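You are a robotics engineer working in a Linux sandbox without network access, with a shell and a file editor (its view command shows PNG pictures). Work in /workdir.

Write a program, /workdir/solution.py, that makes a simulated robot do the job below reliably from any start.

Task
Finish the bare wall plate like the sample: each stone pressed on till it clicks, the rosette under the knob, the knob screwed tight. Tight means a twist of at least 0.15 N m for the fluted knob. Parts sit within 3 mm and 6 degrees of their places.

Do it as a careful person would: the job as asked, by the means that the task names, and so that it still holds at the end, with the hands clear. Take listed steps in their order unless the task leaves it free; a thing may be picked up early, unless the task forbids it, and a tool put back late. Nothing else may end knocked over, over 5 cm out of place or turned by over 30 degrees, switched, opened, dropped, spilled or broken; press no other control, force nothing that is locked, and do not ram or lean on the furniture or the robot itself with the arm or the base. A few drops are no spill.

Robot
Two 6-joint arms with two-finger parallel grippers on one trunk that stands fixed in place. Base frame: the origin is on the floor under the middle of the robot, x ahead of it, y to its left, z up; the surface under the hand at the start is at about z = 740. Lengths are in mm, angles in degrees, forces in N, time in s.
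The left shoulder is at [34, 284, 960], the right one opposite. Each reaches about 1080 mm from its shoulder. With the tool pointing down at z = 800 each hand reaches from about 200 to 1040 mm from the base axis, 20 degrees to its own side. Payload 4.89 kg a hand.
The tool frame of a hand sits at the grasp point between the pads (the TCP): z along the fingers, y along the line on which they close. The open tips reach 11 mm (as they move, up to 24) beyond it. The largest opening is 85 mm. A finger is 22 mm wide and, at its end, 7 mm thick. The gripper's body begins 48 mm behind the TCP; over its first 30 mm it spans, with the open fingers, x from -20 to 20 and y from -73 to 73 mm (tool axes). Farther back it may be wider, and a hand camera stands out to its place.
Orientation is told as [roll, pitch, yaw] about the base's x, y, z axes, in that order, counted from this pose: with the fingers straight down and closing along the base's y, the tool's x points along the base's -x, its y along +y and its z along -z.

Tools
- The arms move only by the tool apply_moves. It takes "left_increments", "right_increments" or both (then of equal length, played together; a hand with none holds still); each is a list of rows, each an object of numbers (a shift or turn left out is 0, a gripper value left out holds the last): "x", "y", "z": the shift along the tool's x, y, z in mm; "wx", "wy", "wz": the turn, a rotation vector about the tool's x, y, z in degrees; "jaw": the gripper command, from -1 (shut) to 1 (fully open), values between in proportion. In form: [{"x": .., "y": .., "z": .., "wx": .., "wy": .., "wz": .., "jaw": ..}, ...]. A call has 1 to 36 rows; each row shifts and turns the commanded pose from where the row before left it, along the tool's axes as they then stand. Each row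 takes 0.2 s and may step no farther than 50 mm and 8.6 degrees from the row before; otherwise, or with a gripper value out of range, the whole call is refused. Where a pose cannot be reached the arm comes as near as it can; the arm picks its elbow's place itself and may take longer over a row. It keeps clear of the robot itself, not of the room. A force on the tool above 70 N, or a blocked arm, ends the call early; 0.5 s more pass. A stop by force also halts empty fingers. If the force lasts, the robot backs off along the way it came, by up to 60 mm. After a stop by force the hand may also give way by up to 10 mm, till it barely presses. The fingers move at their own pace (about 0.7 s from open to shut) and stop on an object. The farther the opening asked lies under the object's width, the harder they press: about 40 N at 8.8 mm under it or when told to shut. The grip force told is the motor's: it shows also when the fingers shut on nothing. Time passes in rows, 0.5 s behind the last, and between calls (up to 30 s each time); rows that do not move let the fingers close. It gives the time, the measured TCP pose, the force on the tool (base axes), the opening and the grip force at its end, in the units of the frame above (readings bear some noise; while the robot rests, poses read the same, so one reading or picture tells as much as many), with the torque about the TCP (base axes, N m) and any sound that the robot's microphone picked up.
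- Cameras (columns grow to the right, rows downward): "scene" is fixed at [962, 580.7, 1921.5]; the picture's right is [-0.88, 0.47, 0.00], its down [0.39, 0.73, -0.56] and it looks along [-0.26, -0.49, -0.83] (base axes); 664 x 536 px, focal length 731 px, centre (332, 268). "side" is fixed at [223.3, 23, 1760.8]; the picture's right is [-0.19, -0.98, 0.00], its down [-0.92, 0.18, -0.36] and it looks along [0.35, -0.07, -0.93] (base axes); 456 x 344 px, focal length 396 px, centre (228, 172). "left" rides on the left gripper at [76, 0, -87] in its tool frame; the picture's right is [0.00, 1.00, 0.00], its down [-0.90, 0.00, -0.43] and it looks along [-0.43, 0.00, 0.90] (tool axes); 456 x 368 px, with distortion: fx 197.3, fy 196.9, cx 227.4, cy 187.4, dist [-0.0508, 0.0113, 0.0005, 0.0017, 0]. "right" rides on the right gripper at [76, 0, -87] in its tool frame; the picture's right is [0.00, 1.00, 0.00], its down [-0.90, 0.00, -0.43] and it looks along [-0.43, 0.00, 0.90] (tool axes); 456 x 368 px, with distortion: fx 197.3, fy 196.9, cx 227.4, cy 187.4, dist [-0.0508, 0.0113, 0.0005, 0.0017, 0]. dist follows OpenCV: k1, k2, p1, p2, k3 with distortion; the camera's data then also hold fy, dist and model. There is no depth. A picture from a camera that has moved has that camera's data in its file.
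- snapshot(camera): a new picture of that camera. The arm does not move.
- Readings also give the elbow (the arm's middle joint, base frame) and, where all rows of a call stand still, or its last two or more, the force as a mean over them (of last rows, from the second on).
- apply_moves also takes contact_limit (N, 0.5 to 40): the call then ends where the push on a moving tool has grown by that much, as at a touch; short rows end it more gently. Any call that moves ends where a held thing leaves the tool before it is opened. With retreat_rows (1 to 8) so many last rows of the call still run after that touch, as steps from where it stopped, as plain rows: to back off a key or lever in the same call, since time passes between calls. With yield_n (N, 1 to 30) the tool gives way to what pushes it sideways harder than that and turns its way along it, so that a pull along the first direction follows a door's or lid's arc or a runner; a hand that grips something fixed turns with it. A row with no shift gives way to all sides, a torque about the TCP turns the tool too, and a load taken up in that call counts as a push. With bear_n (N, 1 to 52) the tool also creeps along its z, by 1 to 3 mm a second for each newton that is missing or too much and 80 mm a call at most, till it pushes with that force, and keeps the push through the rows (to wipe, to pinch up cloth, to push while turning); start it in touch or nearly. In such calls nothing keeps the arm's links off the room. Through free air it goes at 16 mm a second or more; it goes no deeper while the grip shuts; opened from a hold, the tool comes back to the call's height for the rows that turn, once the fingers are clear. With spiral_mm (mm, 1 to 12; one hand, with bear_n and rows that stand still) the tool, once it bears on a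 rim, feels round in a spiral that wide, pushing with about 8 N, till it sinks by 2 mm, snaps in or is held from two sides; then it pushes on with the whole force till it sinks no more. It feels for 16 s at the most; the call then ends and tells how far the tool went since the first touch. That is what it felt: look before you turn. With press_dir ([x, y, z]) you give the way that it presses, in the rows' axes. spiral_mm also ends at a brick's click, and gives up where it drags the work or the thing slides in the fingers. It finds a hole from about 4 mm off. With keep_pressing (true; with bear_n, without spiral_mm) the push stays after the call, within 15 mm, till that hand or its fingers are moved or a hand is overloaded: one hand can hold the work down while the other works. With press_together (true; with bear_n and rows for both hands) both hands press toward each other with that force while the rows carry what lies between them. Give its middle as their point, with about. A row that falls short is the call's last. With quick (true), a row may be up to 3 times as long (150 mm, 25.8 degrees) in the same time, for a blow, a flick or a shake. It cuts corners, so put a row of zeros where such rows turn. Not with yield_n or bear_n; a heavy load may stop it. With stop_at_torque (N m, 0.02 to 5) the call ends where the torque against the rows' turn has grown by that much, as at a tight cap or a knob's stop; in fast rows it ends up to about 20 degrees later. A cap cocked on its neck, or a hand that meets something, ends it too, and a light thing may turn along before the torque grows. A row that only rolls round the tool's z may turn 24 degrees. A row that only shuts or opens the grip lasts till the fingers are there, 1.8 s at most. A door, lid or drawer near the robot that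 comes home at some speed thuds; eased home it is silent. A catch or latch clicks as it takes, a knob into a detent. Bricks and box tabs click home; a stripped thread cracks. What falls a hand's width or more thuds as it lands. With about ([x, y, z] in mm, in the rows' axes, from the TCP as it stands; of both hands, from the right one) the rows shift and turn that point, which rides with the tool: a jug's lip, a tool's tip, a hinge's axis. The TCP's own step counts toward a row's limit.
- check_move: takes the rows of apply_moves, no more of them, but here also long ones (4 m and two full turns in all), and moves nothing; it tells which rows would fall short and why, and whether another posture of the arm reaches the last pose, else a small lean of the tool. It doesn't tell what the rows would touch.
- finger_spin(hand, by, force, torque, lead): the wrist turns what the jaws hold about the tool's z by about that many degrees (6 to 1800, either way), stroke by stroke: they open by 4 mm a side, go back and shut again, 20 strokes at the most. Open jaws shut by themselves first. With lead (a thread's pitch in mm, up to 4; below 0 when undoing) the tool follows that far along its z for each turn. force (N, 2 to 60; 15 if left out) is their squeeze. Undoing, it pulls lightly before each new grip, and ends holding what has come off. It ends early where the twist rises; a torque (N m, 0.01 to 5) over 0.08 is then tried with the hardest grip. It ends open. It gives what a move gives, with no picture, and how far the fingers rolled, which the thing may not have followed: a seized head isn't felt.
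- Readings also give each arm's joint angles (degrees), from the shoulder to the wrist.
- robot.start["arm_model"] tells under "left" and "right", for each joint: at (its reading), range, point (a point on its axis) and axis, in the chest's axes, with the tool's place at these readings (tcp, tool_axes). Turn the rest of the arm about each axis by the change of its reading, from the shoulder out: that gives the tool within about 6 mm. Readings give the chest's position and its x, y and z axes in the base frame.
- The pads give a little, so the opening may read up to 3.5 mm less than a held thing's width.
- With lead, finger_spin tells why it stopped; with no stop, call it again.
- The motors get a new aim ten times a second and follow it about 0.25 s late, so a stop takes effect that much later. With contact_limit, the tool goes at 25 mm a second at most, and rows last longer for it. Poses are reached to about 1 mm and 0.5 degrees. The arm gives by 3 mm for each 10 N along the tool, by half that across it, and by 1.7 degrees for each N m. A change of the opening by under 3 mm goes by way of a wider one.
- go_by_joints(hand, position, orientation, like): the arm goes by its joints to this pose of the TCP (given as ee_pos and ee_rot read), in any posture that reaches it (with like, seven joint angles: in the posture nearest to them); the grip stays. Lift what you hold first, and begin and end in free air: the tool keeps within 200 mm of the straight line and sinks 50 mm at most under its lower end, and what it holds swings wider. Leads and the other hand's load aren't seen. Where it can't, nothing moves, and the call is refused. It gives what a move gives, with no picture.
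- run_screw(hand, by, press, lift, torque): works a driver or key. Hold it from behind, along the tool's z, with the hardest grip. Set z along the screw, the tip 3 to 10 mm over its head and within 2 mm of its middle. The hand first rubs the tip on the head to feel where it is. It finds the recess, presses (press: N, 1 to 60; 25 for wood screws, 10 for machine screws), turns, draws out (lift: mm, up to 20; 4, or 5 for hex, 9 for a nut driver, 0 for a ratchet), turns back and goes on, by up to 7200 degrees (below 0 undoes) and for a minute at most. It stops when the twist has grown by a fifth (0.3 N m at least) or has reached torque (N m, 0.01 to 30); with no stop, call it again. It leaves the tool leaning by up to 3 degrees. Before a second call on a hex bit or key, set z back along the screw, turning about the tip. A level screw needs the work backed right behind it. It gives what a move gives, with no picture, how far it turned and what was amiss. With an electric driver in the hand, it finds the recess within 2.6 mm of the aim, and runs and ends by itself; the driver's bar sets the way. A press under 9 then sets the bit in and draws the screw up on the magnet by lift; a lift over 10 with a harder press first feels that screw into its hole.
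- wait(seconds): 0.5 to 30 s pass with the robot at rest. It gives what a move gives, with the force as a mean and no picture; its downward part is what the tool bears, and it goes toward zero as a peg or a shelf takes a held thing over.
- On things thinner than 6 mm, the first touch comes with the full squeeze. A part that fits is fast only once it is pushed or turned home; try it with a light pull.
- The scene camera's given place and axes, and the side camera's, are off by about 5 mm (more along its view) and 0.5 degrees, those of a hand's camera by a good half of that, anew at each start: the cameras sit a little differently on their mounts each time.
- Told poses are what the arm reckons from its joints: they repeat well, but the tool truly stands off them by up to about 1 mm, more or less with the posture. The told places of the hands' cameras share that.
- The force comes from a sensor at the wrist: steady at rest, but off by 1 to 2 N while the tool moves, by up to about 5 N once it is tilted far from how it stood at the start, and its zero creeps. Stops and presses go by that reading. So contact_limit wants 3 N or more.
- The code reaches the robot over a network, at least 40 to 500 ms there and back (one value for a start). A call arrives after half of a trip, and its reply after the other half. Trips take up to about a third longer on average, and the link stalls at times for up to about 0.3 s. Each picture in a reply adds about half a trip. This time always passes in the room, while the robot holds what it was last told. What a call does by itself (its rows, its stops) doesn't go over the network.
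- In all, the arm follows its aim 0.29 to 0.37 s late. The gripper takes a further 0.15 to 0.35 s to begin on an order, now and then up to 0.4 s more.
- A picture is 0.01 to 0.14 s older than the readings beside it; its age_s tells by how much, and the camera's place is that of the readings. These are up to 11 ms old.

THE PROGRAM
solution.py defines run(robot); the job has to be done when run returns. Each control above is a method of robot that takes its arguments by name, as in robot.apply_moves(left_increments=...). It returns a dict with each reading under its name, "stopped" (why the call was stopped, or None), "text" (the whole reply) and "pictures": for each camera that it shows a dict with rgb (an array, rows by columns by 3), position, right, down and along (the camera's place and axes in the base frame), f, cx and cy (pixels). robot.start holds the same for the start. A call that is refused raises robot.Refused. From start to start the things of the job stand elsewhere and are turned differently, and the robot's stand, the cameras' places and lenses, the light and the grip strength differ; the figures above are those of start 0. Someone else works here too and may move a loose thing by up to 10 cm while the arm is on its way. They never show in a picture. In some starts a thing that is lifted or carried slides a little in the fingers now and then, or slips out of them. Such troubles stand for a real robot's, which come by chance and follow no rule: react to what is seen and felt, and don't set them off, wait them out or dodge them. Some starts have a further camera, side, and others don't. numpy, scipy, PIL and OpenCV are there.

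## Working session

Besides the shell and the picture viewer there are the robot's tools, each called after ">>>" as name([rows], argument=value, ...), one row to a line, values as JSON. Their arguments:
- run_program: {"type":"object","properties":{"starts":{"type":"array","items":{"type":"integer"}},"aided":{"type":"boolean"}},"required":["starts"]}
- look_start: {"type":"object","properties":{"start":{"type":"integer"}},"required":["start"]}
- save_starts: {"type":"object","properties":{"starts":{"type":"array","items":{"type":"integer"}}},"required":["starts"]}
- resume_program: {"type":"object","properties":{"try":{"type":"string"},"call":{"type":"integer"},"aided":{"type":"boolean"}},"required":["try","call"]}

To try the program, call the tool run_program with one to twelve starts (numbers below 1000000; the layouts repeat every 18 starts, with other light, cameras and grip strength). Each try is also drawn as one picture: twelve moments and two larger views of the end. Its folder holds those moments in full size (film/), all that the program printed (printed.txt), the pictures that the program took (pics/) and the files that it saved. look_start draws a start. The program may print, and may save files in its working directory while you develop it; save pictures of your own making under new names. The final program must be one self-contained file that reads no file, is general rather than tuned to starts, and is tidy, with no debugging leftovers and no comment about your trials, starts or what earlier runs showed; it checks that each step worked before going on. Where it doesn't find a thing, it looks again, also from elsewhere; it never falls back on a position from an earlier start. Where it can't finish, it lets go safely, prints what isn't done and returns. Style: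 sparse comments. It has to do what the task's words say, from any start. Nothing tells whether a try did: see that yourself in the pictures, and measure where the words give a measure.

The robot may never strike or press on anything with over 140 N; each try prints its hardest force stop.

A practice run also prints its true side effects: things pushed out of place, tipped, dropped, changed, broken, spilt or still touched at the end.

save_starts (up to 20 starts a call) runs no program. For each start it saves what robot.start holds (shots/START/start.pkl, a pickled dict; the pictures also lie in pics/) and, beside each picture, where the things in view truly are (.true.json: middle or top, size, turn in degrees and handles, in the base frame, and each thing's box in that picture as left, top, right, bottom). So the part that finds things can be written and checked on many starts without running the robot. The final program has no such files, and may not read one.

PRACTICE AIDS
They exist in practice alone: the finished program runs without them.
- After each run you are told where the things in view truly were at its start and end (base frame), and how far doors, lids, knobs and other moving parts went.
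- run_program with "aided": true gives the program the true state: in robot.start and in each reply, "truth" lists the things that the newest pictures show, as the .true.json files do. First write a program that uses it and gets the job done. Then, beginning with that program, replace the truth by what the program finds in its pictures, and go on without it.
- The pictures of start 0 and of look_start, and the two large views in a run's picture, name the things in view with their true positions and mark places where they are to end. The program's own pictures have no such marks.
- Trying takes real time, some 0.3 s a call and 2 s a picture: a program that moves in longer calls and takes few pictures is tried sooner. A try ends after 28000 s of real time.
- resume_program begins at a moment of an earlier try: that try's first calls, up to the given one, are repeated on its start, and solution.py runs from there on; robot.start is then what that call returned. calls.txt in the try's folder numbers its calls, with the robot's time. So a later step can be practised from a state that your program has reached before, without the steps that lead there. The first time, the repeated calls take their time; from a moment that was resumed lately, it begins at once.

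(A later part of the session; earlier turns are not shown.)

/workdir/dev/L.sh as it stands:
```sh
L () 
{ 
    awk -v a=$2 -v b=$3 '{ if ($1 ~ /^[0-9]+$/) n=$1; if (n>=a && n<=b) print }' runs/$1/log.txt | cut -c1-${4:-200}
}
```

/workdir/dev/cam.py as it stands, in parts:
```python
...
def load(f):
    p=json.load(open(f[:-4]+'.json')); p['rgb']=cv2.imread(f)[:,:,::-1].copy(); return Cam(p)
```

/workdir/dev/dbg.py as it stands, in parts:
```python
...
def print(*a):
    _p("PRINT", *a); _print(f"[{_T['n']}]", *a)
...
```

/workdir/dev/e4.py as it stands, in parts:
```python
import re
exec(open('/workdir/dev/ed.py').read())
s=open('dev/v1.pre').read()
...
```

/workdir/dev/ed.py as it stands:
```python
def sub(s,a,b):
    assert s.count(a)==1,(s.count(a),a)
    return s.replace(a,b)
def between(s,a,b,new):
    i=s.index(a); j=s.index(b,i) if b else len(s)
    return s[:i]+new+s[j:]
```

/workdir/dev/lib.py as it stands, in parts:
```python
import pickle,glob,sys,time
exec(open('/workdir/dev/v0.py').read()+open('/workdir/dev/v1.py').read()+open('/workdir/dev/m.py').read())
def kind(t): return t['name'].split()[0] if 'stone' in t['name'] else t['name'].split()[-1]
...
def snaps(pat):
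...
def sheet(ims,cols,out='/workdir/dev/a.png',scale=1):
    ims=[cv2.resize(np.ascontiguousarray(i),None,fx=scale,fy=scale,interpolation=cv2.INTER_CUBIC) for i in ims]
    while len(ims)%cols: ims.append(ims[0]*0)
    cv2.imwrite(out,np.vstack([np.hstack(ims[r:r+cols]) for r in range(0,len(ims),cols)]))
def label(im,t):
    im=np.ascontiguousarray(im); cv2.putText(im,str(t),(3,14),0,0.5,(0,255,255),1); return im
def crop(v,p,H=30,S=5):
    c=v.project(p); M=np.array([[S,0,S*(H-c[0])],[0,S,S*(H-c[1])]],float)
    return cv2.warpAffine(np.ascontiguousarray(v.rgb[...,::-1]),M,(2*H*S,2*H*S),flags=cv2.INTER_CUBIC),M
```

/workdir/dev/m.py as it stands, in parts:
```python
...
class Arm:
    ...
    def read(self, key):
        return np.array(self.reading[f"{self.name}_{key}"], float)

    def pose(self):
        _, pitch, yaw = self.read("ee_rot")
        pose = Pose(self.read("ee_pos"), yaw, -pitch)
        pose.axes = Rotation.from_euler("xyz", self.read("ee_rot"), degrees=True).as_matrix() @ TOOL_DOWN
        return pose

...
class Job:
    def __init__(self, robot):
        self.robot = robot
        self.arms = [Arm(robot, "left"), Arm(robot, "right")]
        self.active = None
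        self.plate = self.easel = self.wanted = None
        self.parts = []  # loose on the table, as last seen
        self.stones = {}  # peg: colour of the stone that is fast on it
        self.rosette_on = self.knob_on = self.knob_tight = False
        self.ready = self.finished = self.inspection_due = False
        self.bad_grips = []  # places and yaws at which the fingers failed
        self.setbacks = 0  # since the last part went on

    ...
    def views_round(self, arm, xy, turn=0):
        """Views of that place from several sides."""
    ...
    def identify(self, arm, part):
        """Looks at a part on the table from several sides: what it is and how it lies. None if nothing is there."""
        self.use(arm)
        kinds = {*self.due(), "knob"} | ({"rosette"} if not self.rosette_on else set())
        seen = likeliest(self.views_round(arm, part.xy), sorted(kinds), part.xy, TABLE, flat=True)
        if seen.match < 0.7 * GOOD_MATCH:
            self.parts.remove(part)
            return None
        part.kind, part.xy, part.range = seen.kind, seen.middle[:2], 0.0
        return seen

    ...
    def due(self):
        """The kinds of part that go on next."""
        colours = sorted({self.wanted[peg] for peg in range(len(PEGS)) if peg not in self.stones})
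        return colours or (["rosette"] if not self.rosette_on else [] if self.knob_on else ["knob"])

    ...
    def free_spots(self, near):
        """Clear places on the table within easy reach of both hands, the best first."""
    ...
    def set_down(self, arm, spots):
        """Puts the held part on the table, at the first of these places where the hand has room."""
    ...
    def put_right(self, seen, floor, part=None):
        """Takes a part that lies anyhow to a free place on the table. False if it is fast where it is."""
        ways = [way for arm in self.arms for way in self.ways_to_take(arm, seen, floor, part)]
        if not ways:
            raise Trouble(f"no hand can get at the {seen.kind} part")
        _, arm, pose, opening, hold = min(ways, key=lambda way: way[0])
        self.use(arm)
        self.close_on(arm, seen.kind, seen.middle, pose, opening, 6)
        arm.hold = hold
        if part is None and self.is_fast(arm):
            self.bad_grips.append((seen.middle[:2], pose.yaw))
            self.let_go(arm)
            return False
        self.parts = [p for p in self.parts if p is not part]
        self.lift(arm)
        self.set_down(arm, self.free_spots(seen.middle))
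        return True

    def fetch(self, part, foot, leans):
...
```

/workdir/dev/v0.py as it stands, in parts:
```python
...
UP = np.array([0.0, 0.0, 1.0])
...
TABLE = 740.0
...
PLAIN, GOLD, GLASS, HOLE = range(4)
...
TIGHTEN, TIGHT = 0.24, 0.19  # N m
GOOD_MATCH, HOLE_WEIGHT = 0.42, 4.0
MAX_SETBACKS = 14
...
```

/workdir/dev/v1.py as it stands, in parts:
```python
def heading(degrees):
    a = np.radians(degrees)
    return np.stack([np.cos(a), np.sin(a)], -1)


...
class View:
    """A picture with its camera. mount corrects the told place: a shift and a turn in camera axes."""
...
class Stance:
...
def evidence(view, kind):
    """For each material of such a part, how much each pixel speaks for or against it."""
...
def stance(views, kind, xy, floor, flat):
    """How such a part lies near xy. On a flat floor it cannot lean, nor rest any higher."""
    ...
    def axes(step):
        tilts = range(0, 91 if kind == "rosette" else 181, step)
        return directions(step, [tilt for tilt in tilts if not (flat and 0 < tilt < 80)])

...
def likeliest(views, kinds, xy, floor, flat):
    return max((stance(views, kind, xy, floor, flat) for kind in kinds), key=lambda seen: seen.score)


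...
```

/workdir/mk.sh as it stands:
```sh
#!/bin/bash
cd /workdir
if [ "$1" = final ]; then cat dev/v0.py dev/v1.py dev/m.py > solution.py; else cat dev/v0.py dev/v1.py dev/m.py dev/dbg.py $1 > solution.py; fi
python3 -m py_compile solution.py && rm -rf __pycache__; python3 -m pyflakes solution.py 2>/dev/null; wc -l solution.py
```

```bash
cd /workdir; cat /tmp/bash_jobs.1000/99549ffde45b/rc; cat /tmp/bash_jobs.1000/99549ffde45b/stdout /tmp/bash_jobs.1000/99549ffde45b/stderr; pgrep -af evalcases; grep -n "def run_down\|def read_sample\|SAMPLE_VIEWS\|def refined" dev/*.py | grep -v bak
```

```text
0
1639 solution.py
ok  012_start2:82 n1 flat blue 0 -> blue 0 m 0.48 err [-0.5 -1.5  0. ] next  0.00
ok  013_start10:78 n1 flat blue 0 -> blue 0 m 0.47 err [-0.5  0.5  0. ] next  0.00
ok  013_start10:114 n4 plate blue 180 -> blue 160 m 0.66 err [ 2.5  2.  -1.3] next green 0.97
BAD 013_start10:182 n1 flat knob 90 -> knob 120 m 0.71 err [0.  1.  0.9] next  0.00
ok  013_start12:74 n4 plate blue 90 -> blue 80 m 0.47 err [ 1.  -0.5  2.1] next green -0.06
BAD 013_start14:158 n1 flat knob 90 -> knob 120 m 0.66 err [-1.  -0.5  0.9] next  0.00
ok  013_start15:163 n4 plate blue 139 -> blue 140 m 0.47 err [ 1.5 -0.5 -2. ] next green 0.51
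ok  013_start16:61 n4 plate red 114 -> red 110 m 0.47 err [-1.5 -1.   0.6] next green -0.25
ok  013_start17:93 n4 plate blue 90 -> blue 90 m 0.50 err [-1.   0.5  0.7] next green -0.58
ok  015_start15:52 n4 plate blue 90 -> blue 90 m 0.49 err [ 0.  -0.5  0.7] next green -0.14
BAD 015_start16:117 n4 plate rosette 153 -> rosette 40 m 0.78 err [-2.   0.5  3.2] next  0.00
ok  015_start21:75 n4 flat red 180 -> red 170 m 0.72 err [ 0.5  1.  -0.2] next green 0.94
BAD 015_start23:162 n4 plate knob 90 -> knob 40 m 0.77 err [-1.  -3.   2.3] next  0.00
BAD 015_start25:114 n4 plate knob 90 -> knob 0 m 0.83 err [-0.5  1.5 -0.5] next  0.00
BAD 015_start25:124 n1 flat knob 90 -> knob 150 m 0.63 err [-0.5  0.   1.2] next  0.00
ok  015_start26:59 n4 plate blue 90 -> blue 100 m 0.46 err [ 0.5 -0.5 -1.7] next green -1.17
ok  015_start26:121 n1 flat blue 90 -> blue 100 m 0.43 err [ 0.   1.5 -0.7] next  0.00
ok  015_start26:122 n4 flat blue 90 -> blue 90 m 0.43 err [ 0.   0.5 -0.3] next rosette -0.60
ok  015_start29:128 n1 flat blue 90 -> blue 90 m 0.49 err [ 0.5  0.  -0.3] next  0.00
ok  015_start29:129 n4 flat blue 90 -> blue 90 m 0.49 err [ 0.5  0.  -0.3] next rosette 0.03
BAD 015_start29:214 n1 flat knob 129 -> knob 100 m 0.76 err [ 0.  -1.5 -0.7] next  0.00
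ok  015_start31:87 n4 flat green 180 -> green 170 m 0.76 err [ 1.5  0.  -0.3] next blue 0.94
ok  016_start20:104 n4 flat red 180 -> red 170 m 0.72 err [ 1.5 -1.  -0.2] next green 0.94
BAD 016_start20:108 n1 flat red 180 -> red 150 m 0.73 err [4.5 0.5 0.5] next  0.00
ok  016_start20:144 n1 flat rosette 90 -> rosette 90 m 0.01 err [-1.  -0.5  0. ] next  0.00
ok  016_start20:155 n4 flat rosette 90 -> rosette 90 m 0.16 err [0. 0. 0.] next green -3.91
ok  016_start22:175 n4 flat rosette 90 -> rosette 90 m 0.46 err [-1.   0.5  1. ] next knob -0.46
ok  016_start24:95 n1 flat blue 0 -> blue 0 m 0.47 err [0.5 0.5 0. ] next  0.00
ok  016_start24:150 n4 flat rosette 90 -> rosette 90 m 0.39 err [-0.5  0.5  0. ] next knob -0.65
BAD 016_start24:234 n1 flat knob 90 -> knob 0 m 0.71 err [-3.5 -0.5  2.5] next  0.00
ok  016_start27:65 n1 flat blue 90 -> blue 90 m 0.50 err [ 0.   1.  -0.3] next  0.00
ok  016_start27:66 n4 flat blue 90 -> blue 80 m 0.47 err [0.  0.5 1.1] next rosette -0.01
ok  016_start27:106 n1 flat blue 90 -> blue 90 m 0.48 err [-0.5 -1.5 -0.3] next  0.00
ok  016_start27:107 n4 flat blue 90 -> blue 90 m 0.46 err [ 0.  -1.  -0.3] next rosette -0.04
ok  016_start27:127 n4 flat blue 180 -> blue 170 m 0.56 err [ 0.   1.  -0.3] next green 0.96
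BAD 016_start27:131 n1 flat blue 180 -> blue 150 m 0.62 err [ 4.  -0.5 -0.1] next  0.00
ok  016_start27:142 n1 flat blue 90 -> blue 90 m 0.46 err [ 0.   0.  -0.3] next  0.00
ok  016_start27:143 n4 flat blue 90 -> blue 90 m 0.47 err [ 0.  -0.5 -0.3] next rosette 0.01
ok  016_start32:53 n1 flat blue 90 -> blue 90 m 0.50 err [ 0.  -1.  -0.3] next  0.00
ok  016_start32:87 n1 flat blue 0 -> blue 0 m 0.50 err [ 0. -2.  0.] next  0.00
ok  016_start32:105 n4 flat blue 180 -> blue 170 m 0.61 err [ 1.   0.  -0.3] next green 0.96
BAD 016_start32:109 n1 flat blue 180 -> blue 150 m 0.67 err [ 4.   0.5 -0.1] next  0.00
ok  016_start32:158 n4 flat rosette 90 -> rosette 90 m 0.41 err [-1.  -1.5  1. ] next knob -0.56
11 bad of 444 724.2207148075104

real	12m5.298s
user	23m51.194s
sys	0m3.247s
dev/m.py:307:    def read_sample(self, arm):
dev/m.py:310:        for back, aside, height in SAMPLE_VIEWS:
dev/m.py:768:    def run_down(self, arm, start):
dev/v0.py:50:SAMPLE_VIEWS = ((30, 0, 190), (30, 0, 230), (90, 120, 220), (90, -120, 220))  # back, aside, height
dev/v1.py:580:    def refined(among):
```

```bash
cd /workdir; cat > dev/t43.py <<'E'
exec(open('/workdir/dev/lib.py').read())
cases=[c for c in pickle.load(open('/workdir/dev/cases.pkl','rb')) if kind(c['t'])=='rosette' and len(c['pics'])==4 and c['flat'] and c['t']['tilt']==90]
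ims=[]
for c in cases[:4]:
    vs=[]
    for p,h in zip(c['pics'],c['hid']):
        v=View(p,c['mount']); v.hiding=h; vs.append(v)
    t=c['t']; r=stance(vs,'rosette',np.array(t['centre'][:2],float)+[1,-1],TABLE,True)
    print(c['run'],c['i'],t['centre'],r.axis.round(2),round(r.score),round(r.match,2))
    ims+=[label(crop(v,np.array(t['centre'],float),50,2)[0],f"{c['run'][-2:]}:{c['i']} {t['tilt']}") for v in vs]
    if len(ims)==4:
        for v in vs:
            e=evidence(v,'rosette')[GOLD]; M=crop(v,np.array(t['centre'],float),50,2)[1]
            ims.append(cv2.cvtColor(cv2.warpAffine(np.uint8((e+1)*127),M,(200,200)),cv2.COLOR_GRAY2BGR))
sheet(ims,4)
E
python3 dev/t43.py
```

```text
016_start20 155 [707.0, 95.0, 762.0] [ 0.78 -0.63  0.  ] 197 0.17
016_start22 153 [611.0, 219.0, 762.0] [0.98 0.   0.17] 683 0.62
016_start22 175 [610.0, 220.0, 761.0] [-1.   -0.08  0.  ] 772 0.46
016_start24 150 [651.0, 182.0, 762.0] [-0.97 -0.25  0.  ] 617 0.38
```

View /workdir/dev/a.png

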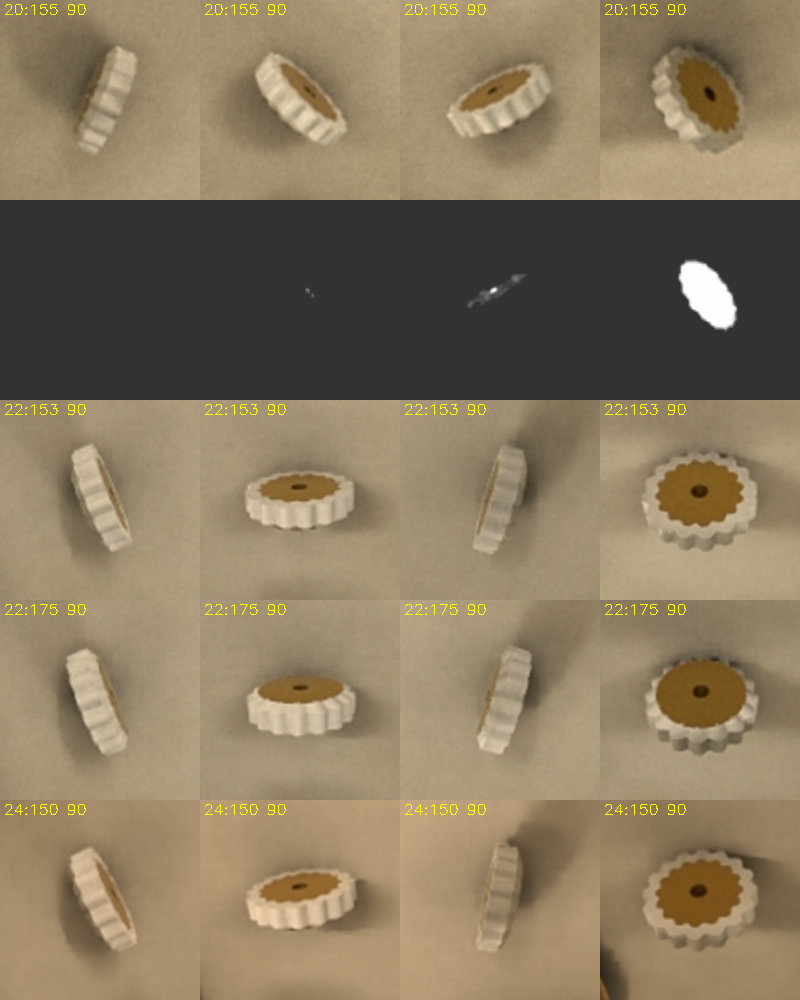

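```bash
cd /workdir; cat > dev/t44.py <<'E'
exec(open('/workdir/dev/lib.py').read())
import multiprocessing as mp
cv2.setNumThreads(1)
jobs=[]
for f in sorted(glob.glob('/workdir/runs/01[356]*/snaps.pkl')):
    run=f.split('/')[-2]; S=[d for d in snaps(run)]
    g=[d for d in S if d['who'][-2:]==['inspect','views_round']][-4:]
    if len(g)<4: continue
    c=g[0]['plate']['centre']
    for a in (170,):
        jobs.append((run,[d['view'] for d in g],c+142*heading(a+len(jobs)*37%80-40)))
def one(j):
    r=likeliest(j[1],['knob','rosette','red'],j[2],TABLE,True)
    return j[0],r.kind,round(float(r.score)),round(float(r.match),2)
with mp.Pool(2) as P:
    for r in P.map(one,jobs): print(r)
E
time python3 dev/t44.py
```

```text
('013_start1', 'rosette', 0, -0.0)
('013_start10', 'rosette', -514, -0.83)
('013_start12', 'rosette', -73, -0.44)
('013_start14', 'rosette', -149, -0.73)
('013_start15', 'rosette', -63, -0.37)
('013_start16', 'rosette', -58, -0.3)
('013_start17', 'rosette', -74, -0.48)
('013_start6', 'red', -462, -0.82)
('015_start15', 'rosette', -607, -0.86)
('015_start16', 'rosette', -360, -0.78)
('015_start21', 'rosette', -493, -0.8)
('015_start23', 'rosette', -83, -0.49)
('015_start25', 'rosette', -601, -0.85)
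('015_start26', 'rosette', -54, -0.36)
('015_start29', 'rosette', -496, -0.86)
('015_start31', 'rosette', -68, -0.36)
('016_start20', 'rosette', -86, -0.52)
('016_start22', 'rosette', -82, -0.42)
('016_start24', 'rosette', -63, -0.36)
('016_start27', 'rosette', -434, -0.81)
('016_start28', 'rosette', -526, -0.83)
('016_start32', 'rosette', -428, -0.8)
real	0m30.150s
user	0m48.232s
sys	0m2.447s
```

```bash
cd /workdir; sed -i 's/if seen.match < 0.7 \* GOOD_MATCH:/if seen.match < FAINT_MATCH:/' dev/m.py; sed -i 's/^GOOD_MATCH, HOLE_WEIGHT = 0.42, 4.0/FAINT_MATCH, GOOD_MATCH, HOLE_WEIGHT = 0.1, 0.42, 4.0/' dev/v0.py; ./mk.sh dev/x_stress2.py
```

```text
1668 solution.py
```

>>> run_program(starts=[20,22,24,27,33,34], aided=true)

```text
start 20: the program ran to its end; ended at 1664 s after 884 calls; force stops 0; side effects: none; picture: runs/017_start20/film.png
truly, at the start (base frame, mm): bare wall plate middle [653.0, -120.0, 753.0], turned 135.0 degrees; enamel rosette middle [897.0, -10.0, 745.0], turned 166.0 degrees; fluted knob middle [748.0, -403.0, 755.0], turned -31.0 degrees; green stone middle [747.0, 131.0, 749.0], turned -170.0 degrees; green stone middle [872.0, -222.0, 749.0], turned -41.0 degrees; green stone middle [679.0, 179.0, 749.0], turned -179.0 degrees; green stone middle [924.0, -193.0, 749.0], turned -154.0 degrees; red stone middle [609.0, 105.0, 749.0], turned 36.0 degrees; blue stone middle [823.0, 247.0, 749.0], turned 168.0 degrees; red stone middle [559.0, -378.0, 749.0], turned -174.0 degrees; blue stone middle [859.0, 87.0, 749.0], turned 23.0 degrees; red stone middle [819.0, 165.0, 749.0], turned 52.0 degrees; blue stone middle [919.0, -303.0, 749.0], turned -128.0 degrees; red stone middle [979.0, -300.0, 749.0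], turned 35.0 degrees; blue stone middle [571.0, -332.0, 749.0], turned 44.0 degrees
truly, at the end (base frame, mm): bare wall plate middle [653.0, -120.0, 753.0], turned 135.0 degrees; enamel rosette middle [631.0, 99.0, 746.0], turned -48.0 degrees; fluted knob middle [748.0, -403.0, 755.0], turned -31.0 degrees; green stone middle [621.0, -152.0, 756.0], turned -161.0 degrees; green stone middle [685.0, -88.0, 756.0], turned -42.0 degrees; green stone middle [621.0, -88.0, 756.0], turned -178.0 degrees; green stone middle [685.0, -152.0, 756.0], turned -153.0 degrees; red stone middle [594.0, -62.0, 756.0], turned -3.0 degrees; blue stone middle [653.0, -37.0, 756.0], turned 75.0 degrees; red stone middle [594.0, -179.0, 756.0], turned -147.0 degrees; blue stone middle [653.0, -203.0, 756.0], turned -68.0 degrees; red stone middle [711.0, -61.0, 756.0], turned 102.0 degrees; blue stone middle [570.0, -120.0, 756.0], turned -135.0 degrees; red stone middle [712.0, -179.0, 756.0], turned -12.0 degrees; blue stone middle [736.0, -120.0, 756.0], turned -27.0 degrees
[88] TEST plate belief shifted [-28.  45.] -4
[115] Setback: a blue part had fallen over.
[145] Setback: a blue part had fallen over.
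[175] Setback: a blue part had fallen over.
[212] TEST flipped blue 90
[220] Setback: a blue part had fallen over.
[301] TEST plate belief shifted [-68.  56.] -6
[370] Setback: a blue part had fallen over.
[400] Setback: a blue part had fallen over.
[445] Setback: a rosette part had fallen over.
[475] Setback: a rosette part had fallen over.
[489] TEST flipped rosette 180
[506] Setback: a rosette part had fallen over.
[536] Setback: a rosette part had fallen over.
[566] Setback: a rosette part had fallen over.
[598] Setback: a rosette part had fallen over.
[628] Setback: a rosette part had fallen over.
[693] Setback: a rosette part had fallen over.
[724] Setback: a rosette part had fallen over.
[757] Setback: a rosette part had fallen over.
[787] Setback: a rosette part had fallen over.
[819] Setback: a rosette part had fallen over.
[850] Setback: a rosette part had fallen over.
[882] Setback: a rosette part had fallen over.
[884] Not done: the rosette, the knob.
calls 884 real 1846

start 22: the program ran to its end; ended at 1727 s after 768 calls; force stops 0; side effects: none; picture: runs/017_start22/film.png
truly, at the start (base frame, mm): bare wall plate middle [765.0, -30.0, 753.0], turned -86.0 degrees; enamel rosette middle [712.0, 341.0, 745.0], turned -22.0 degrees; fluted knob middle [837.0, -251.0, 755.0], turned 5.0 degrees; green stone middle [791.0, 173.0, 749.0], turned -31.0 degrees; green stone middle [772.0, -324.0, 749.0], turned 127.0 degrees; green stone middle [858.0, 201.0, 749.0], turned -35.0 degrees; green stone middle [888.0, -221.0, 749.0], turned -97.0 degrees; red stone middle [590.0, 165.0, 749.0], turned -163.0 degrees; blue stone middle [898.0, 270.0, 749.0], turned -85.0 degrees; red stone middle [722.0, -285.0, 749.0],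 turned 150.0 degrees; blue stone middle [548.0, 294.0, 749.0], turned 162.0 degrees; red stone middle [942.0, 242.0, 749.0], turned 10.0 degrees; blue stone middle [554.0, -191.0, 749.0], turned 78.0 degrees; red stone middle [638.0, -259.0, 749.0], turned 155.0 degrees; blue stone middle [705.0, -218.0, 749.0], turned -6.0 degrees
truly, at the end (base frame, mm): bare wall plate middle [718.0, 30.0, 753.0], turned -84.0 degrees; enamel rosette middle [718.0, 30.0, 752.0], turned -17.0 degrees; fluted knob middle [718.0, 30.0, 772.0], turned 165.0 degrees; green stone middle [713.0, 75.0, 756.0], turned -33.0 degrees; green stone middle [673.0, 25.0, 756.0], turned 126.0 degrees; green stone middle [763.0, 34.0, 756.0], turned -34.0 degrees; green stone middle [723.0, -15.0, 756.0], turned -94.0 degrees; red stone middle [709.0, 112.0, 756.0], turned 115.0 degrees; blue stone middle [782.0, -22.0, 756.0], turned -121.0 degrees; red stone middle [726.0, -53.0, 756.0], turned -132.0 degrees; blue stone middle [653.0, 82.0, 756.0], turned 125.0 degrees; red stone middle [800.0, 38.0, 756.0], turned 10.0 degrees; blue stone middle [770.0, 94.0, 756.0], turned 127.0 degrees; red stone middle [635.0, 21.0, 756.0], turned 175.0 degrees; blue stone middle [666.0, -35.0, 756.0], turned 38.0 degrees
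[88] Setback: a red part had fallen over.
[118] Setback: a red part had fallen over.
[148] Setback: a red part had fallen over.
[186] TEST flipped red 90
[194] Setback: a red part had fallen over.
[212] TEST plate belief shifted [-36. -87.] 9
[303] TEST plate belief shifted [-63.   5.] -17
[369] Setback: a red part had fallen over.
[399] Setback: a red part had fallen over.
[445] Setback: a rosette part had fallen over.
[475] Setback: a rosette part had fallen over.
[489] TEST flipped rosette 180
[505] Setback: a rosette part had fallen over.
[535] Setback: a rosette part had fallen over.
[553] TEST plate belief shifted [-11. -53.] -23
[581] Setback: a knob part had fallen over.
[611] Setback: a knob part had fallen over.
[625] TEST flipped knob 180
[641] Setback: a knob part had fallen over.
[672] Setback: a knob part had fallen over.
[704] TEST undo
[708] Setback: the knob did not run down its thread.
[768] The plate is finished.
calls 768 real 2047

start 24: the program ran to its end; ended at 1591 s after 751 calls; force stops 0; side effects: none; picture: runs/017_start24/film.png
truly, at the start (base frame, mm): bare wall plate middle [745.0, 0.0, 753.0], turned -90.0 degrees; enamel rosette middle [791.0, 256.0, 745.0], turned -54.0 degrees; fluted knob middle [836.0, -178.0, 755.0], turned 86.0 degrees; green stone middle [791.0, 363.0, 749.0], turned 178.0 degrees; green stone middle [527.0, -86.0, 749.0], turned -88.0 degrees; green stone middle [691.0, 170.0, 749.0], turned 169.0 degrees; green stone middle [906.0, 54.0, 749.0], turned -174.0 degrees; red stone middle [593.0, 251.0, 749.0], turned -41.0 degrees; blue stone middle [731.0, 199.0, 749.0], turned -15.0 degrees; red stone middle [556.0, 26.0, 749.0], turned 93.0 degrees; blue stone middle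 [784.0, 166.0, 749.0], turned -155.0 degrees; red stone middle [886.0, 210.0, 749.0], turned -133.0 degrees; blue stone middle [453.0, -234.0, 749.0], turned -80.0 degrees; red stone middle [928.0, -298.0, 749.0], turned -43.0 degrees; blue stone middle [648.0, -215.0, 749.0], turned 158.0 degrees
truly, at the end (base frame, mm): bare wall plate middle [744.0, 0.0, 753.0], turned -90.0 degrees; enamel rosette middle [743.0, 0.0, 752.0], turned -24.0 degrees; fluted knob middle [744.0, 0.0, 772.0], turned -143.0 degrees; green stone middle [699.0, 0.0, 756.0], turned 171.0 degrees; green stone middle [743.0, -45.0, 756.0], turned -88.0 degrees; green stone middle [744.0, 45.0, 756.0], turned 170.0 degrees; green stone middle [789.0, 0.0, 756.0], turned -172.0 degrees; red stone middle [661.0, 1.0, 756.0], turned -36.0 degrees; blue stone middle [685.0, 59.0, 756.0], turned -58.0 degrees; red stone middle [743.0, -83.0, 756.0], turned -178.0 degrees; blue stone middle [802.0, 59.0, 756.0], turned -116.0 degrees; red stone middle [744.0, 83.0, 756.0], turned 133.0 degrees; blue stone middle [685.0, -58.0, 756.0], turned -30.0 degrees; red stone middle [827.0, 0.0, 756.0], turned -46.0 degrees; blue stone middle [802.0, -59.0, 756.0], turned 123.0 degrees
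[100] Setback: a blue part had fallen over.
[130] Setback: a blue part had fallen over.
[160] Setback: a blue part had fallen over.
[180] TEST plate belief shifted [-47.  52.] -16
[258] TEST flipped blue 0
[278] TEST plate belief shifted [-15. -77.] -11
[307] Setback: a blue part had fallen over.
[389] Setback: a blue part had fallen over.
[419] Setback: a blue part had fallen over.
[464] Setback: a rosette part had fallen over.
[494] Setback: a rosette part had fallen over.
[508] TEST flipped rosette 180
[524] Setback: a rosette part had fallen over.
[554] Setback: a rosette part had fallen over.
[572] TEST plate belief shifted [-32. -70.] -12
[600] Setback: a knob part had fallen over.
[630] Setback: a knob part had fallen over.
[644] TEST flipped knob 180
[660] Setback: a knob part had fallen over.
[690] Setback: a knob part had fallen over.
[722] TEST undo
[751] The plate is finished.
calls 751 real 2019

start 27: the program ran to its end; ended at 1465 s after 983 calls; force stops 0; side effects: none; picture: runs/017_start27/film.png
truly, at the start (base frame, mm): bare wall plate middle [704.0, 3.0, 753.0], turned -87.0 degrees; enamel rosette middle [637.0, 265.0, 745.0], turned 63.0 degrees; fluted knob middle [536.0, -120.0, 755.0], turned -156.0 degrees; green stone middle [579.0, 327.0, 749.0], turned -46.0 degrees; green stone middle [805.0, -210.0, 749.0], turned 36.0 degrees; green stone middle [565.0, 248.0, 749.0], turned 94.0 degrees; green stone middle [866.0, -145.0, 749.0], turned 113.0 degrees; red stone middle [762.0, 253.0, 749.0], turned -45.0 degrees; blue stone middle [882.0, 230.0, 749.0], turned -83.0 degrees; red stone middle [446.0, 64.0, 749.0], turned -77.0 degrees; blue stone middle [503.0, 6.0, 749.0], turned -79.0 degrees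; red stone middle [568.0, 186.0, 749.0], turned 154.0 degrees; blue stone middle [606.0, -271.0, 749.0], turned -36.0 degrees; red stone middle [684.0, -223.0, 749.0], turned 52.0 degrees; blue stone middle [511.0, -179.0, 749.0], turned -96.0 degrees
truly, at the end (base frame, mm): bare wall plate middle [702.0, 3.0, 753.0], turned -87.0 degrees; enamel rosette middle [556.0, 227.0, 762.0], turned 168.0 degrees; fluted knob middle [536.0, -120.0, 755.0], turned -156.0 degrees; green stone middle [657.0, 1.0, 756.0], turned -41.0 degrees; green stone middle [705.0, -42.0, 756.0], turned 36.0 degrees; green stone middle [699.0, 48.0, 756.0], turned 90.0 degrees; green stone middle [747.0, 6.0, 756.0], turned 74.0 degrees; red stone middle [697.0, 86.0, 756.0], turned -133.0 degrees; blue stone middle [757.0, 65.0, 756.0], turned 31.0 degrees; red stone middle [707.0, -80.0, 756.0], turned 19.0 degrees; blue stone middle [640.0, 58.0, 756.0], turned -115.0 degrees; red stone middle [785.0, 8.0, 756.0], turned 157.0 degrees; blue stone middle [764.0, -52.0, 756.0], turned -114.0 degrees; red stone middle [619.0, -2.0, 756.0], turned 55.0 degrees; blue stone middle [647.0, -59.0, 756.0], turned -45.0 degrees
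[89] TEST plate belief shifted [-16.  76.] 6
[116] Setback: a blue part had fallen over.
[146] Setback: a blue part had fallen over.
[239] Setback: a blue part had fallen over.
[261] TEST flipped blue 0
[291] Setback: a blue part had fallen over.
[309] TEST plate belief shifted [-69.  52.] -23
[368] Setback: a blue part had fallen over.
[398] Setback: a blue part had fallen over.
[439] Setback: the rosette part left the fingers.
[467] Setback: the rosette part left the fingers.
[516] Setback: the rosette part is no longer where it was seen.
[564] TEST flipped rosette 90
[564] Setback: the rosette part is no longer where it was seen.
[612] Setback: the rosette part is no longer where it was seen.
[660] Setback: the rosette part is no longer where it was seen.
[699] Setback: the rosette part is no longer where it was seen.
[738] Setback: the rosette part is no longer where it was seen.
[777] Setback: the rosette part is no longer where it was seen.
[816] Setback: the rosette part is no longer where it was seen.
[855] Setback: the rosette part is no longer where it was seen.
[894] Setback: the rosette part is no longer where it was seen.
[942] Setback: the rosette part is no longer where it was seen.
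[981] Setback: the rosette part is no longer where it was seen.
[983] Not done: the rosette, the knob.
calls 983 real 1814

start 33: the program ran to its end; ended at 1666 s after 783 calls; force stops 0; side effects: none; picture: runs/017_start33/film.png
truly, at the start (base frame, mm): bare wall plate middle [645.0, 50.0, 753.0], turned -90.0 degrees; enamel rosette middle [639.0, 278.0, 745.0], turned -162.0 degrees; fluted knob middle [691.0, -108.0, 755.0], turned -75.0 degrees; green stone middle [727.0, 233.0, 749.0], turned -148.0 degrees; green stone middle [594.0, -238.0, 749.0], turned -156.0 degrees; green stone middle [484.0, 204.0, 749.0], turned -7.0 degrees; green stone middle [569.0, -293.0, 749.0], turned -169.0 degrees; red stone middle [443.0, 95.0, 749.0], turned -83.0 degrees; blue stone middle [519.0, 363.0, 749.0], turned 20.0 degrees; red stone middle [765.0, -131.0, 749.0], turned -144.0 degrees; blue stone middle [568.0, 300.0, 749.0], turned 103.0 degrees; red stone middle [465.0, 370.0, 749.0], turned -164.0 degrees; blue stone middle [580.0, -144.0, 749.0], turned 124.0 degrees; red stone middle [818.0, -98.0, 749.0], turned -99.0 degrees; blue stone middle [631.0, -153.0, 749.0], turned -28.0 degrees
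truly, at the end (base frame, mm): bare wall plate middle [643.0, 51.0, 753.0], turned -90.0 degrees; enamel rosette middle [643.0, 51.0, 752.0], turned -134.0 degrees; fluted knob middle [643.0, 51.0, 772.0], turned 147.0 degrees; green stone middle [688.0, 51.0, 756.0], turned -147.0 degrees; green stone middle [598.0, 51.0, 756.0], turned -148.0 degrees; green stone middle [643.0, 96.0, 756.0], turned -15.0 degrees; green stone middle [643.0, 6.0, 756.0], turned -169.0 degrees; red stone middle [643.0, 134.0, 756.0], turned -165.0 degrees; blue stone middle [702.0, 110.0, 756.0], turned 61.0 degrees; red stone middle [643.0, -32.0, 756.0], turned -50.0 degrees; blue stone middle [584.0, 110.0, 756.0], turned 56.0 degrees; red stone middle [560.0, 51.0, 756.0], turned -163.0 degrees; blue stone middle [702.0, -7.0, 756.0], turned 93.0 degrees; red stone middle [726.0, 51.0, 756.0], turned -102.0 degrees; blue stone middle [584.0, -7.0, 756.0], turned 61.0 degrees
[88] TEST plate belief shifted [-36.  56.] 19
[115] Setback: a blue part had fallen over.
[145] Setback: a blue part had fallen over.
[190] Setback: a blue part had fallen over.
[212] TEST flipped blue 90
[220] Setback: a blue part had fallen over.
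[302] TEST plate belief shifted [-17.  49.] 14
[364] Setback: a blue part had fallen over.
[394] Setback: a blue part had fallen over.
[438] Setback: a rosette part had fallen over.
[497] Setback: a rosette part had fallen over.
[519] TEST flipped rosette 180
[536] Setback: a rosette part had fallen over.
[576] Setback: a rosette part had fallen over.
[595] TEST plate belief shifted [-31. -84.] -4
[627] Setback: a knob part had fallen over.
[658] Setback: a knob part had fallen over.
[676] TEST flipped knob 180
[692] Setback: a knob part had fallen over.
[722] Setback: a knob part had fallen over.
[754] TEST undo
[783] The plate is finished.
calls 783 real 2113

start 34: the program ran to its end; ended at 1958 s after 807 calls; force stops 0; side effects: none; picture: runs/017_start34/film.png
truly, at the start (base frame, mm): bare wall plate middle [683.0, 105.0, 753.0], turned 92.0 degrees; enamel rosette middle [692.0, 356.0, 745.0], turned -84.0 degrees; fluted knob middle [607.0, -143.0, 755.0], turned 31.0 degrees; green stone middle [471.0, 172.0, 749.0], turned 146.0 degrees; green stone middle [846.0, 7.0, 749.0], turned 21.0 degrees; green stone middle [891.0, 295.0, 749.0], turned 59.0 degrees; green stone middle [725.0, -84.0, 749.0], turned 106.0 degrees; red stone middle [806.0, 364.0, 749.0], turned -109.0 degrees; blue stone middle [792.0, 311.0, 749.0], turned -153.0 degrees; red stone middle [619.0, -62.0, 749.0], turned -165.0 degrees; blue stone middle [569.0, 338.0, 749.0], turned -45.0 degrees; red stone middle [564.0, 422.0, 749.0], turned -165.0 degrees; blue stone middle [748.0, -208.0, 749.0], turned -16.0 degrees; red stone middle [839.0, -64.0, 749.0], turned 70.0 degrees; blue stone middle [599.0, -230.0, 749.0], turned 150.0 degrees
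truly, at the end (base frame, mm): bare wall plate middle [682.0, 105.0, 753.0], turned 91.0 degrees; enamel rosette middle [681.0, 105.0, 752.0], turned -134.0 degrees; fluted knob middle [682.0, 105.0, 772.0], turned -28.0 degrees; green stone middle [637.0, 104.0, 756.0], turned 135.0 degrees; green stone middle [727.0, 106.0, 756.0], turned 15.0 degrees; green stone middle [681.0, 150.0, 756.0], turned 14.0 degrees; green stone middle [683.0, 60.0, 756.0], turned 107.0 degrees; red stone middle [765.0, 107.0, 756.0], turned -114.0 degrees; blue stone middle [739.0, 165.0, 756.0], turned -105.0 degrees; red stone middle [680.0, 188.0, 756.0], turned 109.0 degrees; blue stone middle [622.0, 162.0, 756.0], turned -84.0 degrees; red stone middle [599.0, 103.0, 756.0], turned -166.0 degrees; blue stone middle [625.0, 45.0, 756.0], turned 29.0 degrees; red stone middle [684.0, 22.0, 756.0], turned 156.0 degrees; blue stone middle [742.0, 47.0, 756.0], turned 112.0 degrees
[52] Setback: a green part had fallen over.
[83] Setback: a green part had fallen over.
[113] Setback: a green part had fallen over.
[135] TEST flipped green 90
[143] Setback: a green part had fallen over.
[176] Setback: the green part left the fingers.
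[205] Setback: a green part lay on the plate.
[235] Setback: a green part had fallen over.
[283] TEST plate belief shifted [-10.  98.] 23
[371] Setback: a green part had fallen over.
[409] TEST plate belief shifted [-2. 64.] -2
[466] Setback: the rosette part left the fingers.
[493] Setback: the rosette part left the fingers.
[520] Setback: the rosette part left the fingers.
[542] TEST flipped rosette 0
[546] TEST plate belief shifted [-44.  32.] 1
[573] Setback: a knob part had fallen over.
[604] Setback: a knob part had fallen over.
[627] Setback: the knob part is no longer where it was seen.
[657] TEST flipped knob 180
[677] Setback: a knob part had fallen over.
[710] Setback: a knob part had fallen over.
[743] TEST undo
[747] Setback: the knob did not run down its thread.
[807] The plate is finished.
calls 807 real 2376
```

```bash
cd /workdir; . dev/L.sh; L 017_start20 490 700 190 | grep -E "STANCE.* rosette|close_on|lower|PRINT|set_down" | grep -v "close_on/travel\|let_go" | head -60; echo; L 017_start27 415 620 190 | grep -E "STANCE|close_on|lower|PRINT|set_down|lift" | grep -v "close_on/travel\|let_go" | head -60
```

```text
   STANCE stance 4 rosette [710.04, 100.22, 745.3] tilt 180 match 0.78 ([710.0, 100.0, 746.0], 180)
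499 931.0 r sight/put_right/close_on [701.8, 100.6, 765.5] [0.0, -35.1, -1.4] F [-0.2, -0.3, -1.5] Tz -0.01 w 55.3 0.1  
500 932.1 r put_right/close_on/settle [700.5, 99.9, 766.4] [0.0, -35.1, -1.4] F [-0.9, -0.4, -1.3] Tz -0.02 w 55.3 0.1  
501 934.8 r put_right/close_on/grip [700.6, 99.9, 766.7] [0.1, -35.1, -1.5] F [-0.2, -0.8, -2.0] Tz 0.0 w 44.1 31.6  
503 940.1 r put_right/set_down/travel [725.2, 85.9, 803.5] [-0.3, 54.7, -44.4] F [-0.5, 0.2, -0.5] Tz 0.02 w 44.1 32.2  
504 942.6 r put_right/set_down/lower [724.9, 86.1, 770.2] [-0.3, 54.7, -44.3] F [0.0, 0.1, 0.4] Tz 0.07 w 43.5 31.3 STOP 2 (right hand): the force on the tool changed by as much as was asked
PRINT Setback: a rosette part had fallen over.
   STANCE stance 1 rosette [708.39, 99.35, 762.0] tilt 90 match 0.15 ([710.0, 101.0, 762.0], 90)
   STANCE stance 4 rosette [710.89, 102.35, 762.0] tilt 90 match 0.34 ([710.0, 101.0, 762.0], 90)
530 989.3 r sight/put_right/close_on [714.7, 100.0, 776.6] [0.0, 35.1, -31.6] F [-0.6, 0.6, 1.4] Tz 0.05 w 56.0 0.0  
531 991.9 r put_right/close_on/grip [714.6, 99.9, 775.7] [-0.1, 35.1, -31.5] F [-0.6, 0.4, 1.2] Tz 0.02 w 44.1 31.8  
533 996.2 r put_right/set_down/travel [616.6, 100.5, 804.2] [0.2, -34.9, -2.7] F [-0.1, -0.9, -2.9] Tz 0.0 w 44.1 32.2  
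534 999.1 r put_right/set_down/lower [617.6, 100.6, 764.3] [0.1, -34.9, -2.6] F [-0.5, -0.8, -0.6] Tz -0.03 w 44.1 32.1 STOP 2 (right hand): the force on the tool changed by as much as was a
PRINT Setback: a rosette part had fallen over.
   STANCE stance 1 rosette [627.17, 103.04, 745.3] tilt 180 match 0.74 ([627.0, 103.0, 746.0], 180)
   STANCE stance 4 rosette [627.17, 103.04, 745.3] tilt 180 match 0.77 ([627.0, 103.0, 746.0], 180)
560 1047.1 r sight/put_right/close_on [618.3, 102.7, 766.4] [0.0, -35.0, 2.7] F [0.0, -0.8, -0.9] Tz 0.02 w 54.7 0.1  
561 1049.7 r put_right/close_on/grip [618.2, 102.6, 766.3] [0.0, -35.1, 2.7] F [0.0, -0.3, -1.0] Tz -0.01 w 43.5 31.3  
563 1054.8 r put_right/set_down/travel [648.2, 89.4, 803.2] [-0.1, 55.0, -32.7] F [-0.3, 0.3, 0.6] Tz 0.06 w 43.5 31.3  
564 1057.3 r put_right/set_down/lower [648.1, 89.4, 770.3] [0.4, 55.4, -32.2] F [0.0, 1.0, 2.2] Tz 0.09 w 43.5 30.9 STOP 2 (right hand): the force on the tool changed by as much as was asked
PRINT Setback: a rosette part had fallen over.
   STANCE stance 1 rosette [630.66, 99.99, 762.0] tilt 90 match 0.76 ([630.0, 100.0, 762.0], 90)
   STANCE stance 1 rosette [630.16, 98.99, 762.0] tilt 90 match 0.52 ([630.0, 100.0, 762.0], 90)
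   STANCE stance 4 rosette [630.16, 100.49, 762.0] tilt 90 match 0.34 ([630.0, 100.0, 762.0], 90)
592 1106.8 r sight/put_right/close_on [636.1, 97.0, 774.0] [0.2, 55.2, -27.2] F [-0.3, -0.1, 1.7] Tz 0.03 w 54.7 0.1  
593 1109.2 r put_right/close_on/grip [635.9, 97.4, 774.1] [0.3, 55.2, -27.2] F [-0.3, 0.0, 1.7] Tz 0.0 w 44.1 31.4  
595 1114.2 r put_right/set_down/travel [617.1, 100.5, 800.4] [0.3, -34.8, -2.9] F [0.3, -0.2, -2.4] Tz -0.04 w 44.1 31.8  
596 1116.8 r put_right/set_down/lower [617.7, 100.7, 764.3] [-0.2, -34.9, -2.7] F [-0.2, -1.0, -0.4] Tz 0.02 w 44.1 31.8 STOP 2 (right hand): the force on the tool changed by as much as was 
PRINT Setback: a rosette part had fallen over.
   STANCE stance 1 rosette [630.45, 99.06, 745.3] tilt 180 match 0.73 ([630.0, 99.0, 746.0], 180)
   STANCE stance 4 rosette [629.95, 99.06, 745.3] tilt 180 match 0.77 ([630.0, 99.0, 746.0], 180)
622 1161.8 r sight/put_right/close_on [620.7, 98.9, 766.3] [0.3, -35.1, 2.4] F [-0.7, -0.4, -1.3] Tz -0.01 w 55.3 0.0  
623 1164.3 r put_right/close_on/grip [620.6, 98.8, 766.2] [0.2, -35.1, 2.5] F [-0.7, -0.3, -1.3] Tz -0.01 w 42.8 31.3  
625 1169.5 r put_right/set_down/travel [647.8, 88.8, 802.4] [0.1, 55.2, -32.9] F [0.1, 0.2, -0.1] Tz 0.09 w 42.8 31.4  
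626 1172.0 r put_right/set_down/lower [647.7, 89.2, 771.2] [0.2, 55.3, -32.7] F [-0.5, 0.4, 1.3] Tz 0.02 w 42.4 30.5 STOP 2 (right hand): the force on the tool changed by as much as was aske
PRINT Setback: a rosette part had fallen over.
   STANCE stance 4 rosette [733.94, 103.16, 762.0] tilt 90 match -0.88 ([631.0, 101.0, 762.0], 90)
   STANCE stance 4 rosette [744.73, -399.69, 762.59] tilt 80 match 0.39 ([631.0, 101.0, 762.0], 90)
   STANCE stance 4 rosette [631.3, 100.98, 762.0] tilt 90 match 0.32 ([631.0, 101.0, 762.0], 90)
   STANCE stance 1 rosette [629.8, 98.98, 762.0] tilt 90 match 0.25 ([631.0, 101.0, 762.0], 90)
   STANCE stance 4 rosette [631.3, 100.98, 762.0] tilt 90 match 0.34 ([631.0, 101.0, 762.0], 90)
687 1285.8 l sight/put_right/close_on [637.8, 97.7, 774.3] [0.1, 55.2, -29.2] F [-2.8, -0.4, 3.1] Tz -0.16 w 55.3 0.1  
688 1288.4 l put_right/close_on/grip [637.8, 97.6, 774.6] [0.1, 55.1, -29.2] F [-2.5, -0.2, 3.3] Tz -0.12 w 42.8 32.0  
690 1293.4 l put_right/set_down/travel [617.1, 100.1, 800.9] [0.1, -34.8, 0.7] F [2.5, -0.3, -0.7] Tz 0.02 w 42.8 31.3  
691 1296.2 l put_right/set_down/lower [617.3, 99.9, 764.5] [0.0, -34.8, 0.7] F [2.8, -0.1, 1.5] Tz -0.01 w 42.8 31.4 STOP 2 (left hand): the force on the tool changed by as much as was asked
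PRINT Setback: a rosette part had fallen over.

415 676.6 r pick/close_on/grip [589.4, -240.8, 766.5] [-0.6, 0.1, -3.6] F [0.0, -0.1, -0.1] Tz -0.01 w 19.1 31.3  
416 677.7 r pick/lift/rise [589.5, -240.8, 814.7] [0.1, 0.2, -3.6] F [-0.3, 0.1, -1.1] Tz -0.03 w 19.1 30.8  
   STANCE stance 1 rosette [636.34, 265.38, 745.3] tilt 0 match 0.85 ([637.0, 265.0, 745.0], 0)
   STANCE stance 4 knob [634.34, 266.88, 751.97] tilt 80 match 0.89 ([536.0, -120.0, 755.0], 0)
   STANCE stance 4 rosette [635.84, 264.88, 745.3] tilt 0 match 0.91 ([637.0, 265.0, 745.0], 0)
436 711.6 r sight/put_right/close_on [626.5, 265.2, 766.1] [0.0, -34.9, 0.2] F [-0.5, 5.1, 1.1] Tz -0.4 w 55.1 0.0  
437 713.7 r put_right/close_on/grip [626.4, 265.3, 766.9] [-0.2, -35.0, 0.3] F [-0.6, 5.0, 3.8] Tz -0.39 w 43.2 30.5  
438 715.0 r put_right/lift/rise [626.4, 265.4, 806.9] [0.1, -35.0, 0.2] F [-1.0, 4.5, 1.1] Tz -0.37 w 5.0 2.0 STOP 2 (right hand): the held thing left the tool; the commanded pose is now the
439 715.9 r put_right/lift/rise [626.2, 265.4, 815.7] [0.1, -35.0, 0.2] F [-1.1, 4.2, 0.1] Tz -0.37 w 0.0 24.3  
PRINT Setback: the rosette part left the fingers.
   STANCE stance 1 rosette [638.84, 263.68, 745.3] tilt 0 match 0.86 ([639.0, 264.0, 745.0], 0)
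   STANCE stance 4 knob [636.84, 265.18, 751.97] tilt 80 match 0.89 ([536.0, -120.0, 755.0], 0)
   STANCE stance 4 rosette [638.84, 264.18, 745.3] tilt 0 match 0.91 ([639.0, 264.0, 745.0], 0)
463 752.3 r sight/put_right/close_on [630.2, 263.8, 765.9] [-0.3, -34.9, -0.1] F [-1.0, 4.5, 1.7] Tz -0.38 w 55.1 0.1  
464 754.5 r put_right/close_on/grip [629.6, 264.5, 766.4] [-0.5, -35.1, 0.0] F [-1.1, 5.1, 3.6] Tz -0.42 w 43.2 29.8  
465 755.6 r put_right/lift/rise [630.5, 263.9, 813.7] [0.3, -35.0, -0.4] F [-1.0, 4.4, -0.4] Tz -0.39 w 42.2 27.3  
466 759.3 r put_right/set_down/travel [626.0, 206.6, 802.2] [0.2, 55.2, -40.5] F [0.1, -0.7, -2.7] Tz -0.06 w 42.2 27.4  
467 761.6 r put_right/set_down/lower [625.3, 206.8, 772.2] [0.3, 55.3, -40.4] F [1.1, -1.3, -1.3] Tz -0.06 w 32.3 0.4 STOP 2 (right hand): the force on the tool changed by as much as was ask
PRINT Setback: the rosette part left the fingers.
   STANCE stance 4 knob [535.41, -119.48, 754.5] tilt 0 match 0.7 ([536.0, -120.0, 755.0], 0)
   STANCE stance 4 rosette [532.91, -114.98, 762.59] tilt 80 match 0.33 ([556.0, 227.0, 762.0], 90)
   STANCE stance 1 rosette [545.03, 222.62, 762.0] tilt 90 match -0.33 ([556.0, 227.0, 762.0], 90)
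   STANCE stance 4 knob [557.53, 228.12, 754.5] tilt 0 match -0.85 ([536.0, -120.0, 755.0], 0)
   STANCE stance 4 rosette [554.53, 227.62, 762.0] tilt 90 match -0.54 ([556.0, 227.0, 762.0], 90)
PRINT Setback: the rosette part is no longer where it was seen.
   STANCE stance 1 rosette [546.42, 232.15, 762.0] tilt 90 match -0.3 ([556.0, 227.0, 762.0], 90)
   STANCE stance 4 knob [557.42, 227.65, 754.5] tilt 0 match -0.85 ([536.0, -120.0, 755.0], 0)
   STANCE stance 4 rosette [554.42, 227.65, 762.0] tilt 90 match -0.56 ([556.0, 227.0, 762.0], 90)
PRINT TEST flipped rosette 90
PRINT Setback: the rosette part is no longer where it was seen.
   STANCE stance 4 rosette [741.65, 5.33, 772.0] tilt 90 match -0.49 ([556.0, 227.0, 762.0], 90)
   STANCE stance 1 rosette [547.8, 232.01, 762.0] tilt 90 match -0.33 ([556.0, 227.0, 762.0], 90)
   STANCE stance 4 knob [557.3, 228.01, 754.5] tilt 0 match -0.86 ([536.0, -120.0, 755.0], 0)
   STANCE stance 4 rosette [555.3, 227.51, 762.0] tilt 90 match -0.58 ([556.0, 227.0, 762.0], 90)
PRINT Setback: the rosette part is no longer where it was seen.
```

```bash
cd /workdir; cat > /tmp/e.py <<'E'
exec(open('/workdir/dev/ed.py').read())
s=open('/workdir/dev/m.py').read()
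s=between(s,"        seen = likeliest(self.views_round(arm, part.xy), sorted(kinds)","        part.kind, part.xy, part.range = seen.kind",
'''        for turn in (0, 55, -55) if "rosette" in self.due() else (0,):  # on its edge, it shows only when faced
            seen = likeliest(self.views_round(arm, part.xy, turn), sorted(kinds), part.xy, TABLE, flat=True)
            if seen.match > FAINT_MATCH:
                break
        else:
            self.parts.remove(part)
            return None
        if seen.kind == "rosette" and abs(seen.axis[2]) < 0.5 and seen.axis @ self.laid_axis < 0:
            seen.axis = -seen.axis
''')
s=sub(s,"        self.set_down(arm, self.free_spots(seen.middle))\n",
"        self.set_down(arm, self.free_spots(seen.middle))\n        self.laid_axis = arm.pose().axes @ pose.axes.T @ seen.axis\n")
s=sub(s,"        self.bad_grips = []","        self.laid_axis = UP  # where the top of the part pointed that was last turned over\n        self.bad_grips = []")
open('/workdir/dev/m.py','w').write(s)
E
python3 /tmp/e.py; ./mk.sh; python3 -c "
import pickle; s=pickle.load(open('/workdir/shots/0/start.pkl','rb')); print(s['arm_model']['left']['range'])"
```

```text
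1646 solution.py
[[-170.0, 170.0], [-95.0, 112.0], [0.0, 0.0], [2.0, 164.0], [-66.0, 273.0], [-170.0, 170.0], [-175.0, 175.0]]
```

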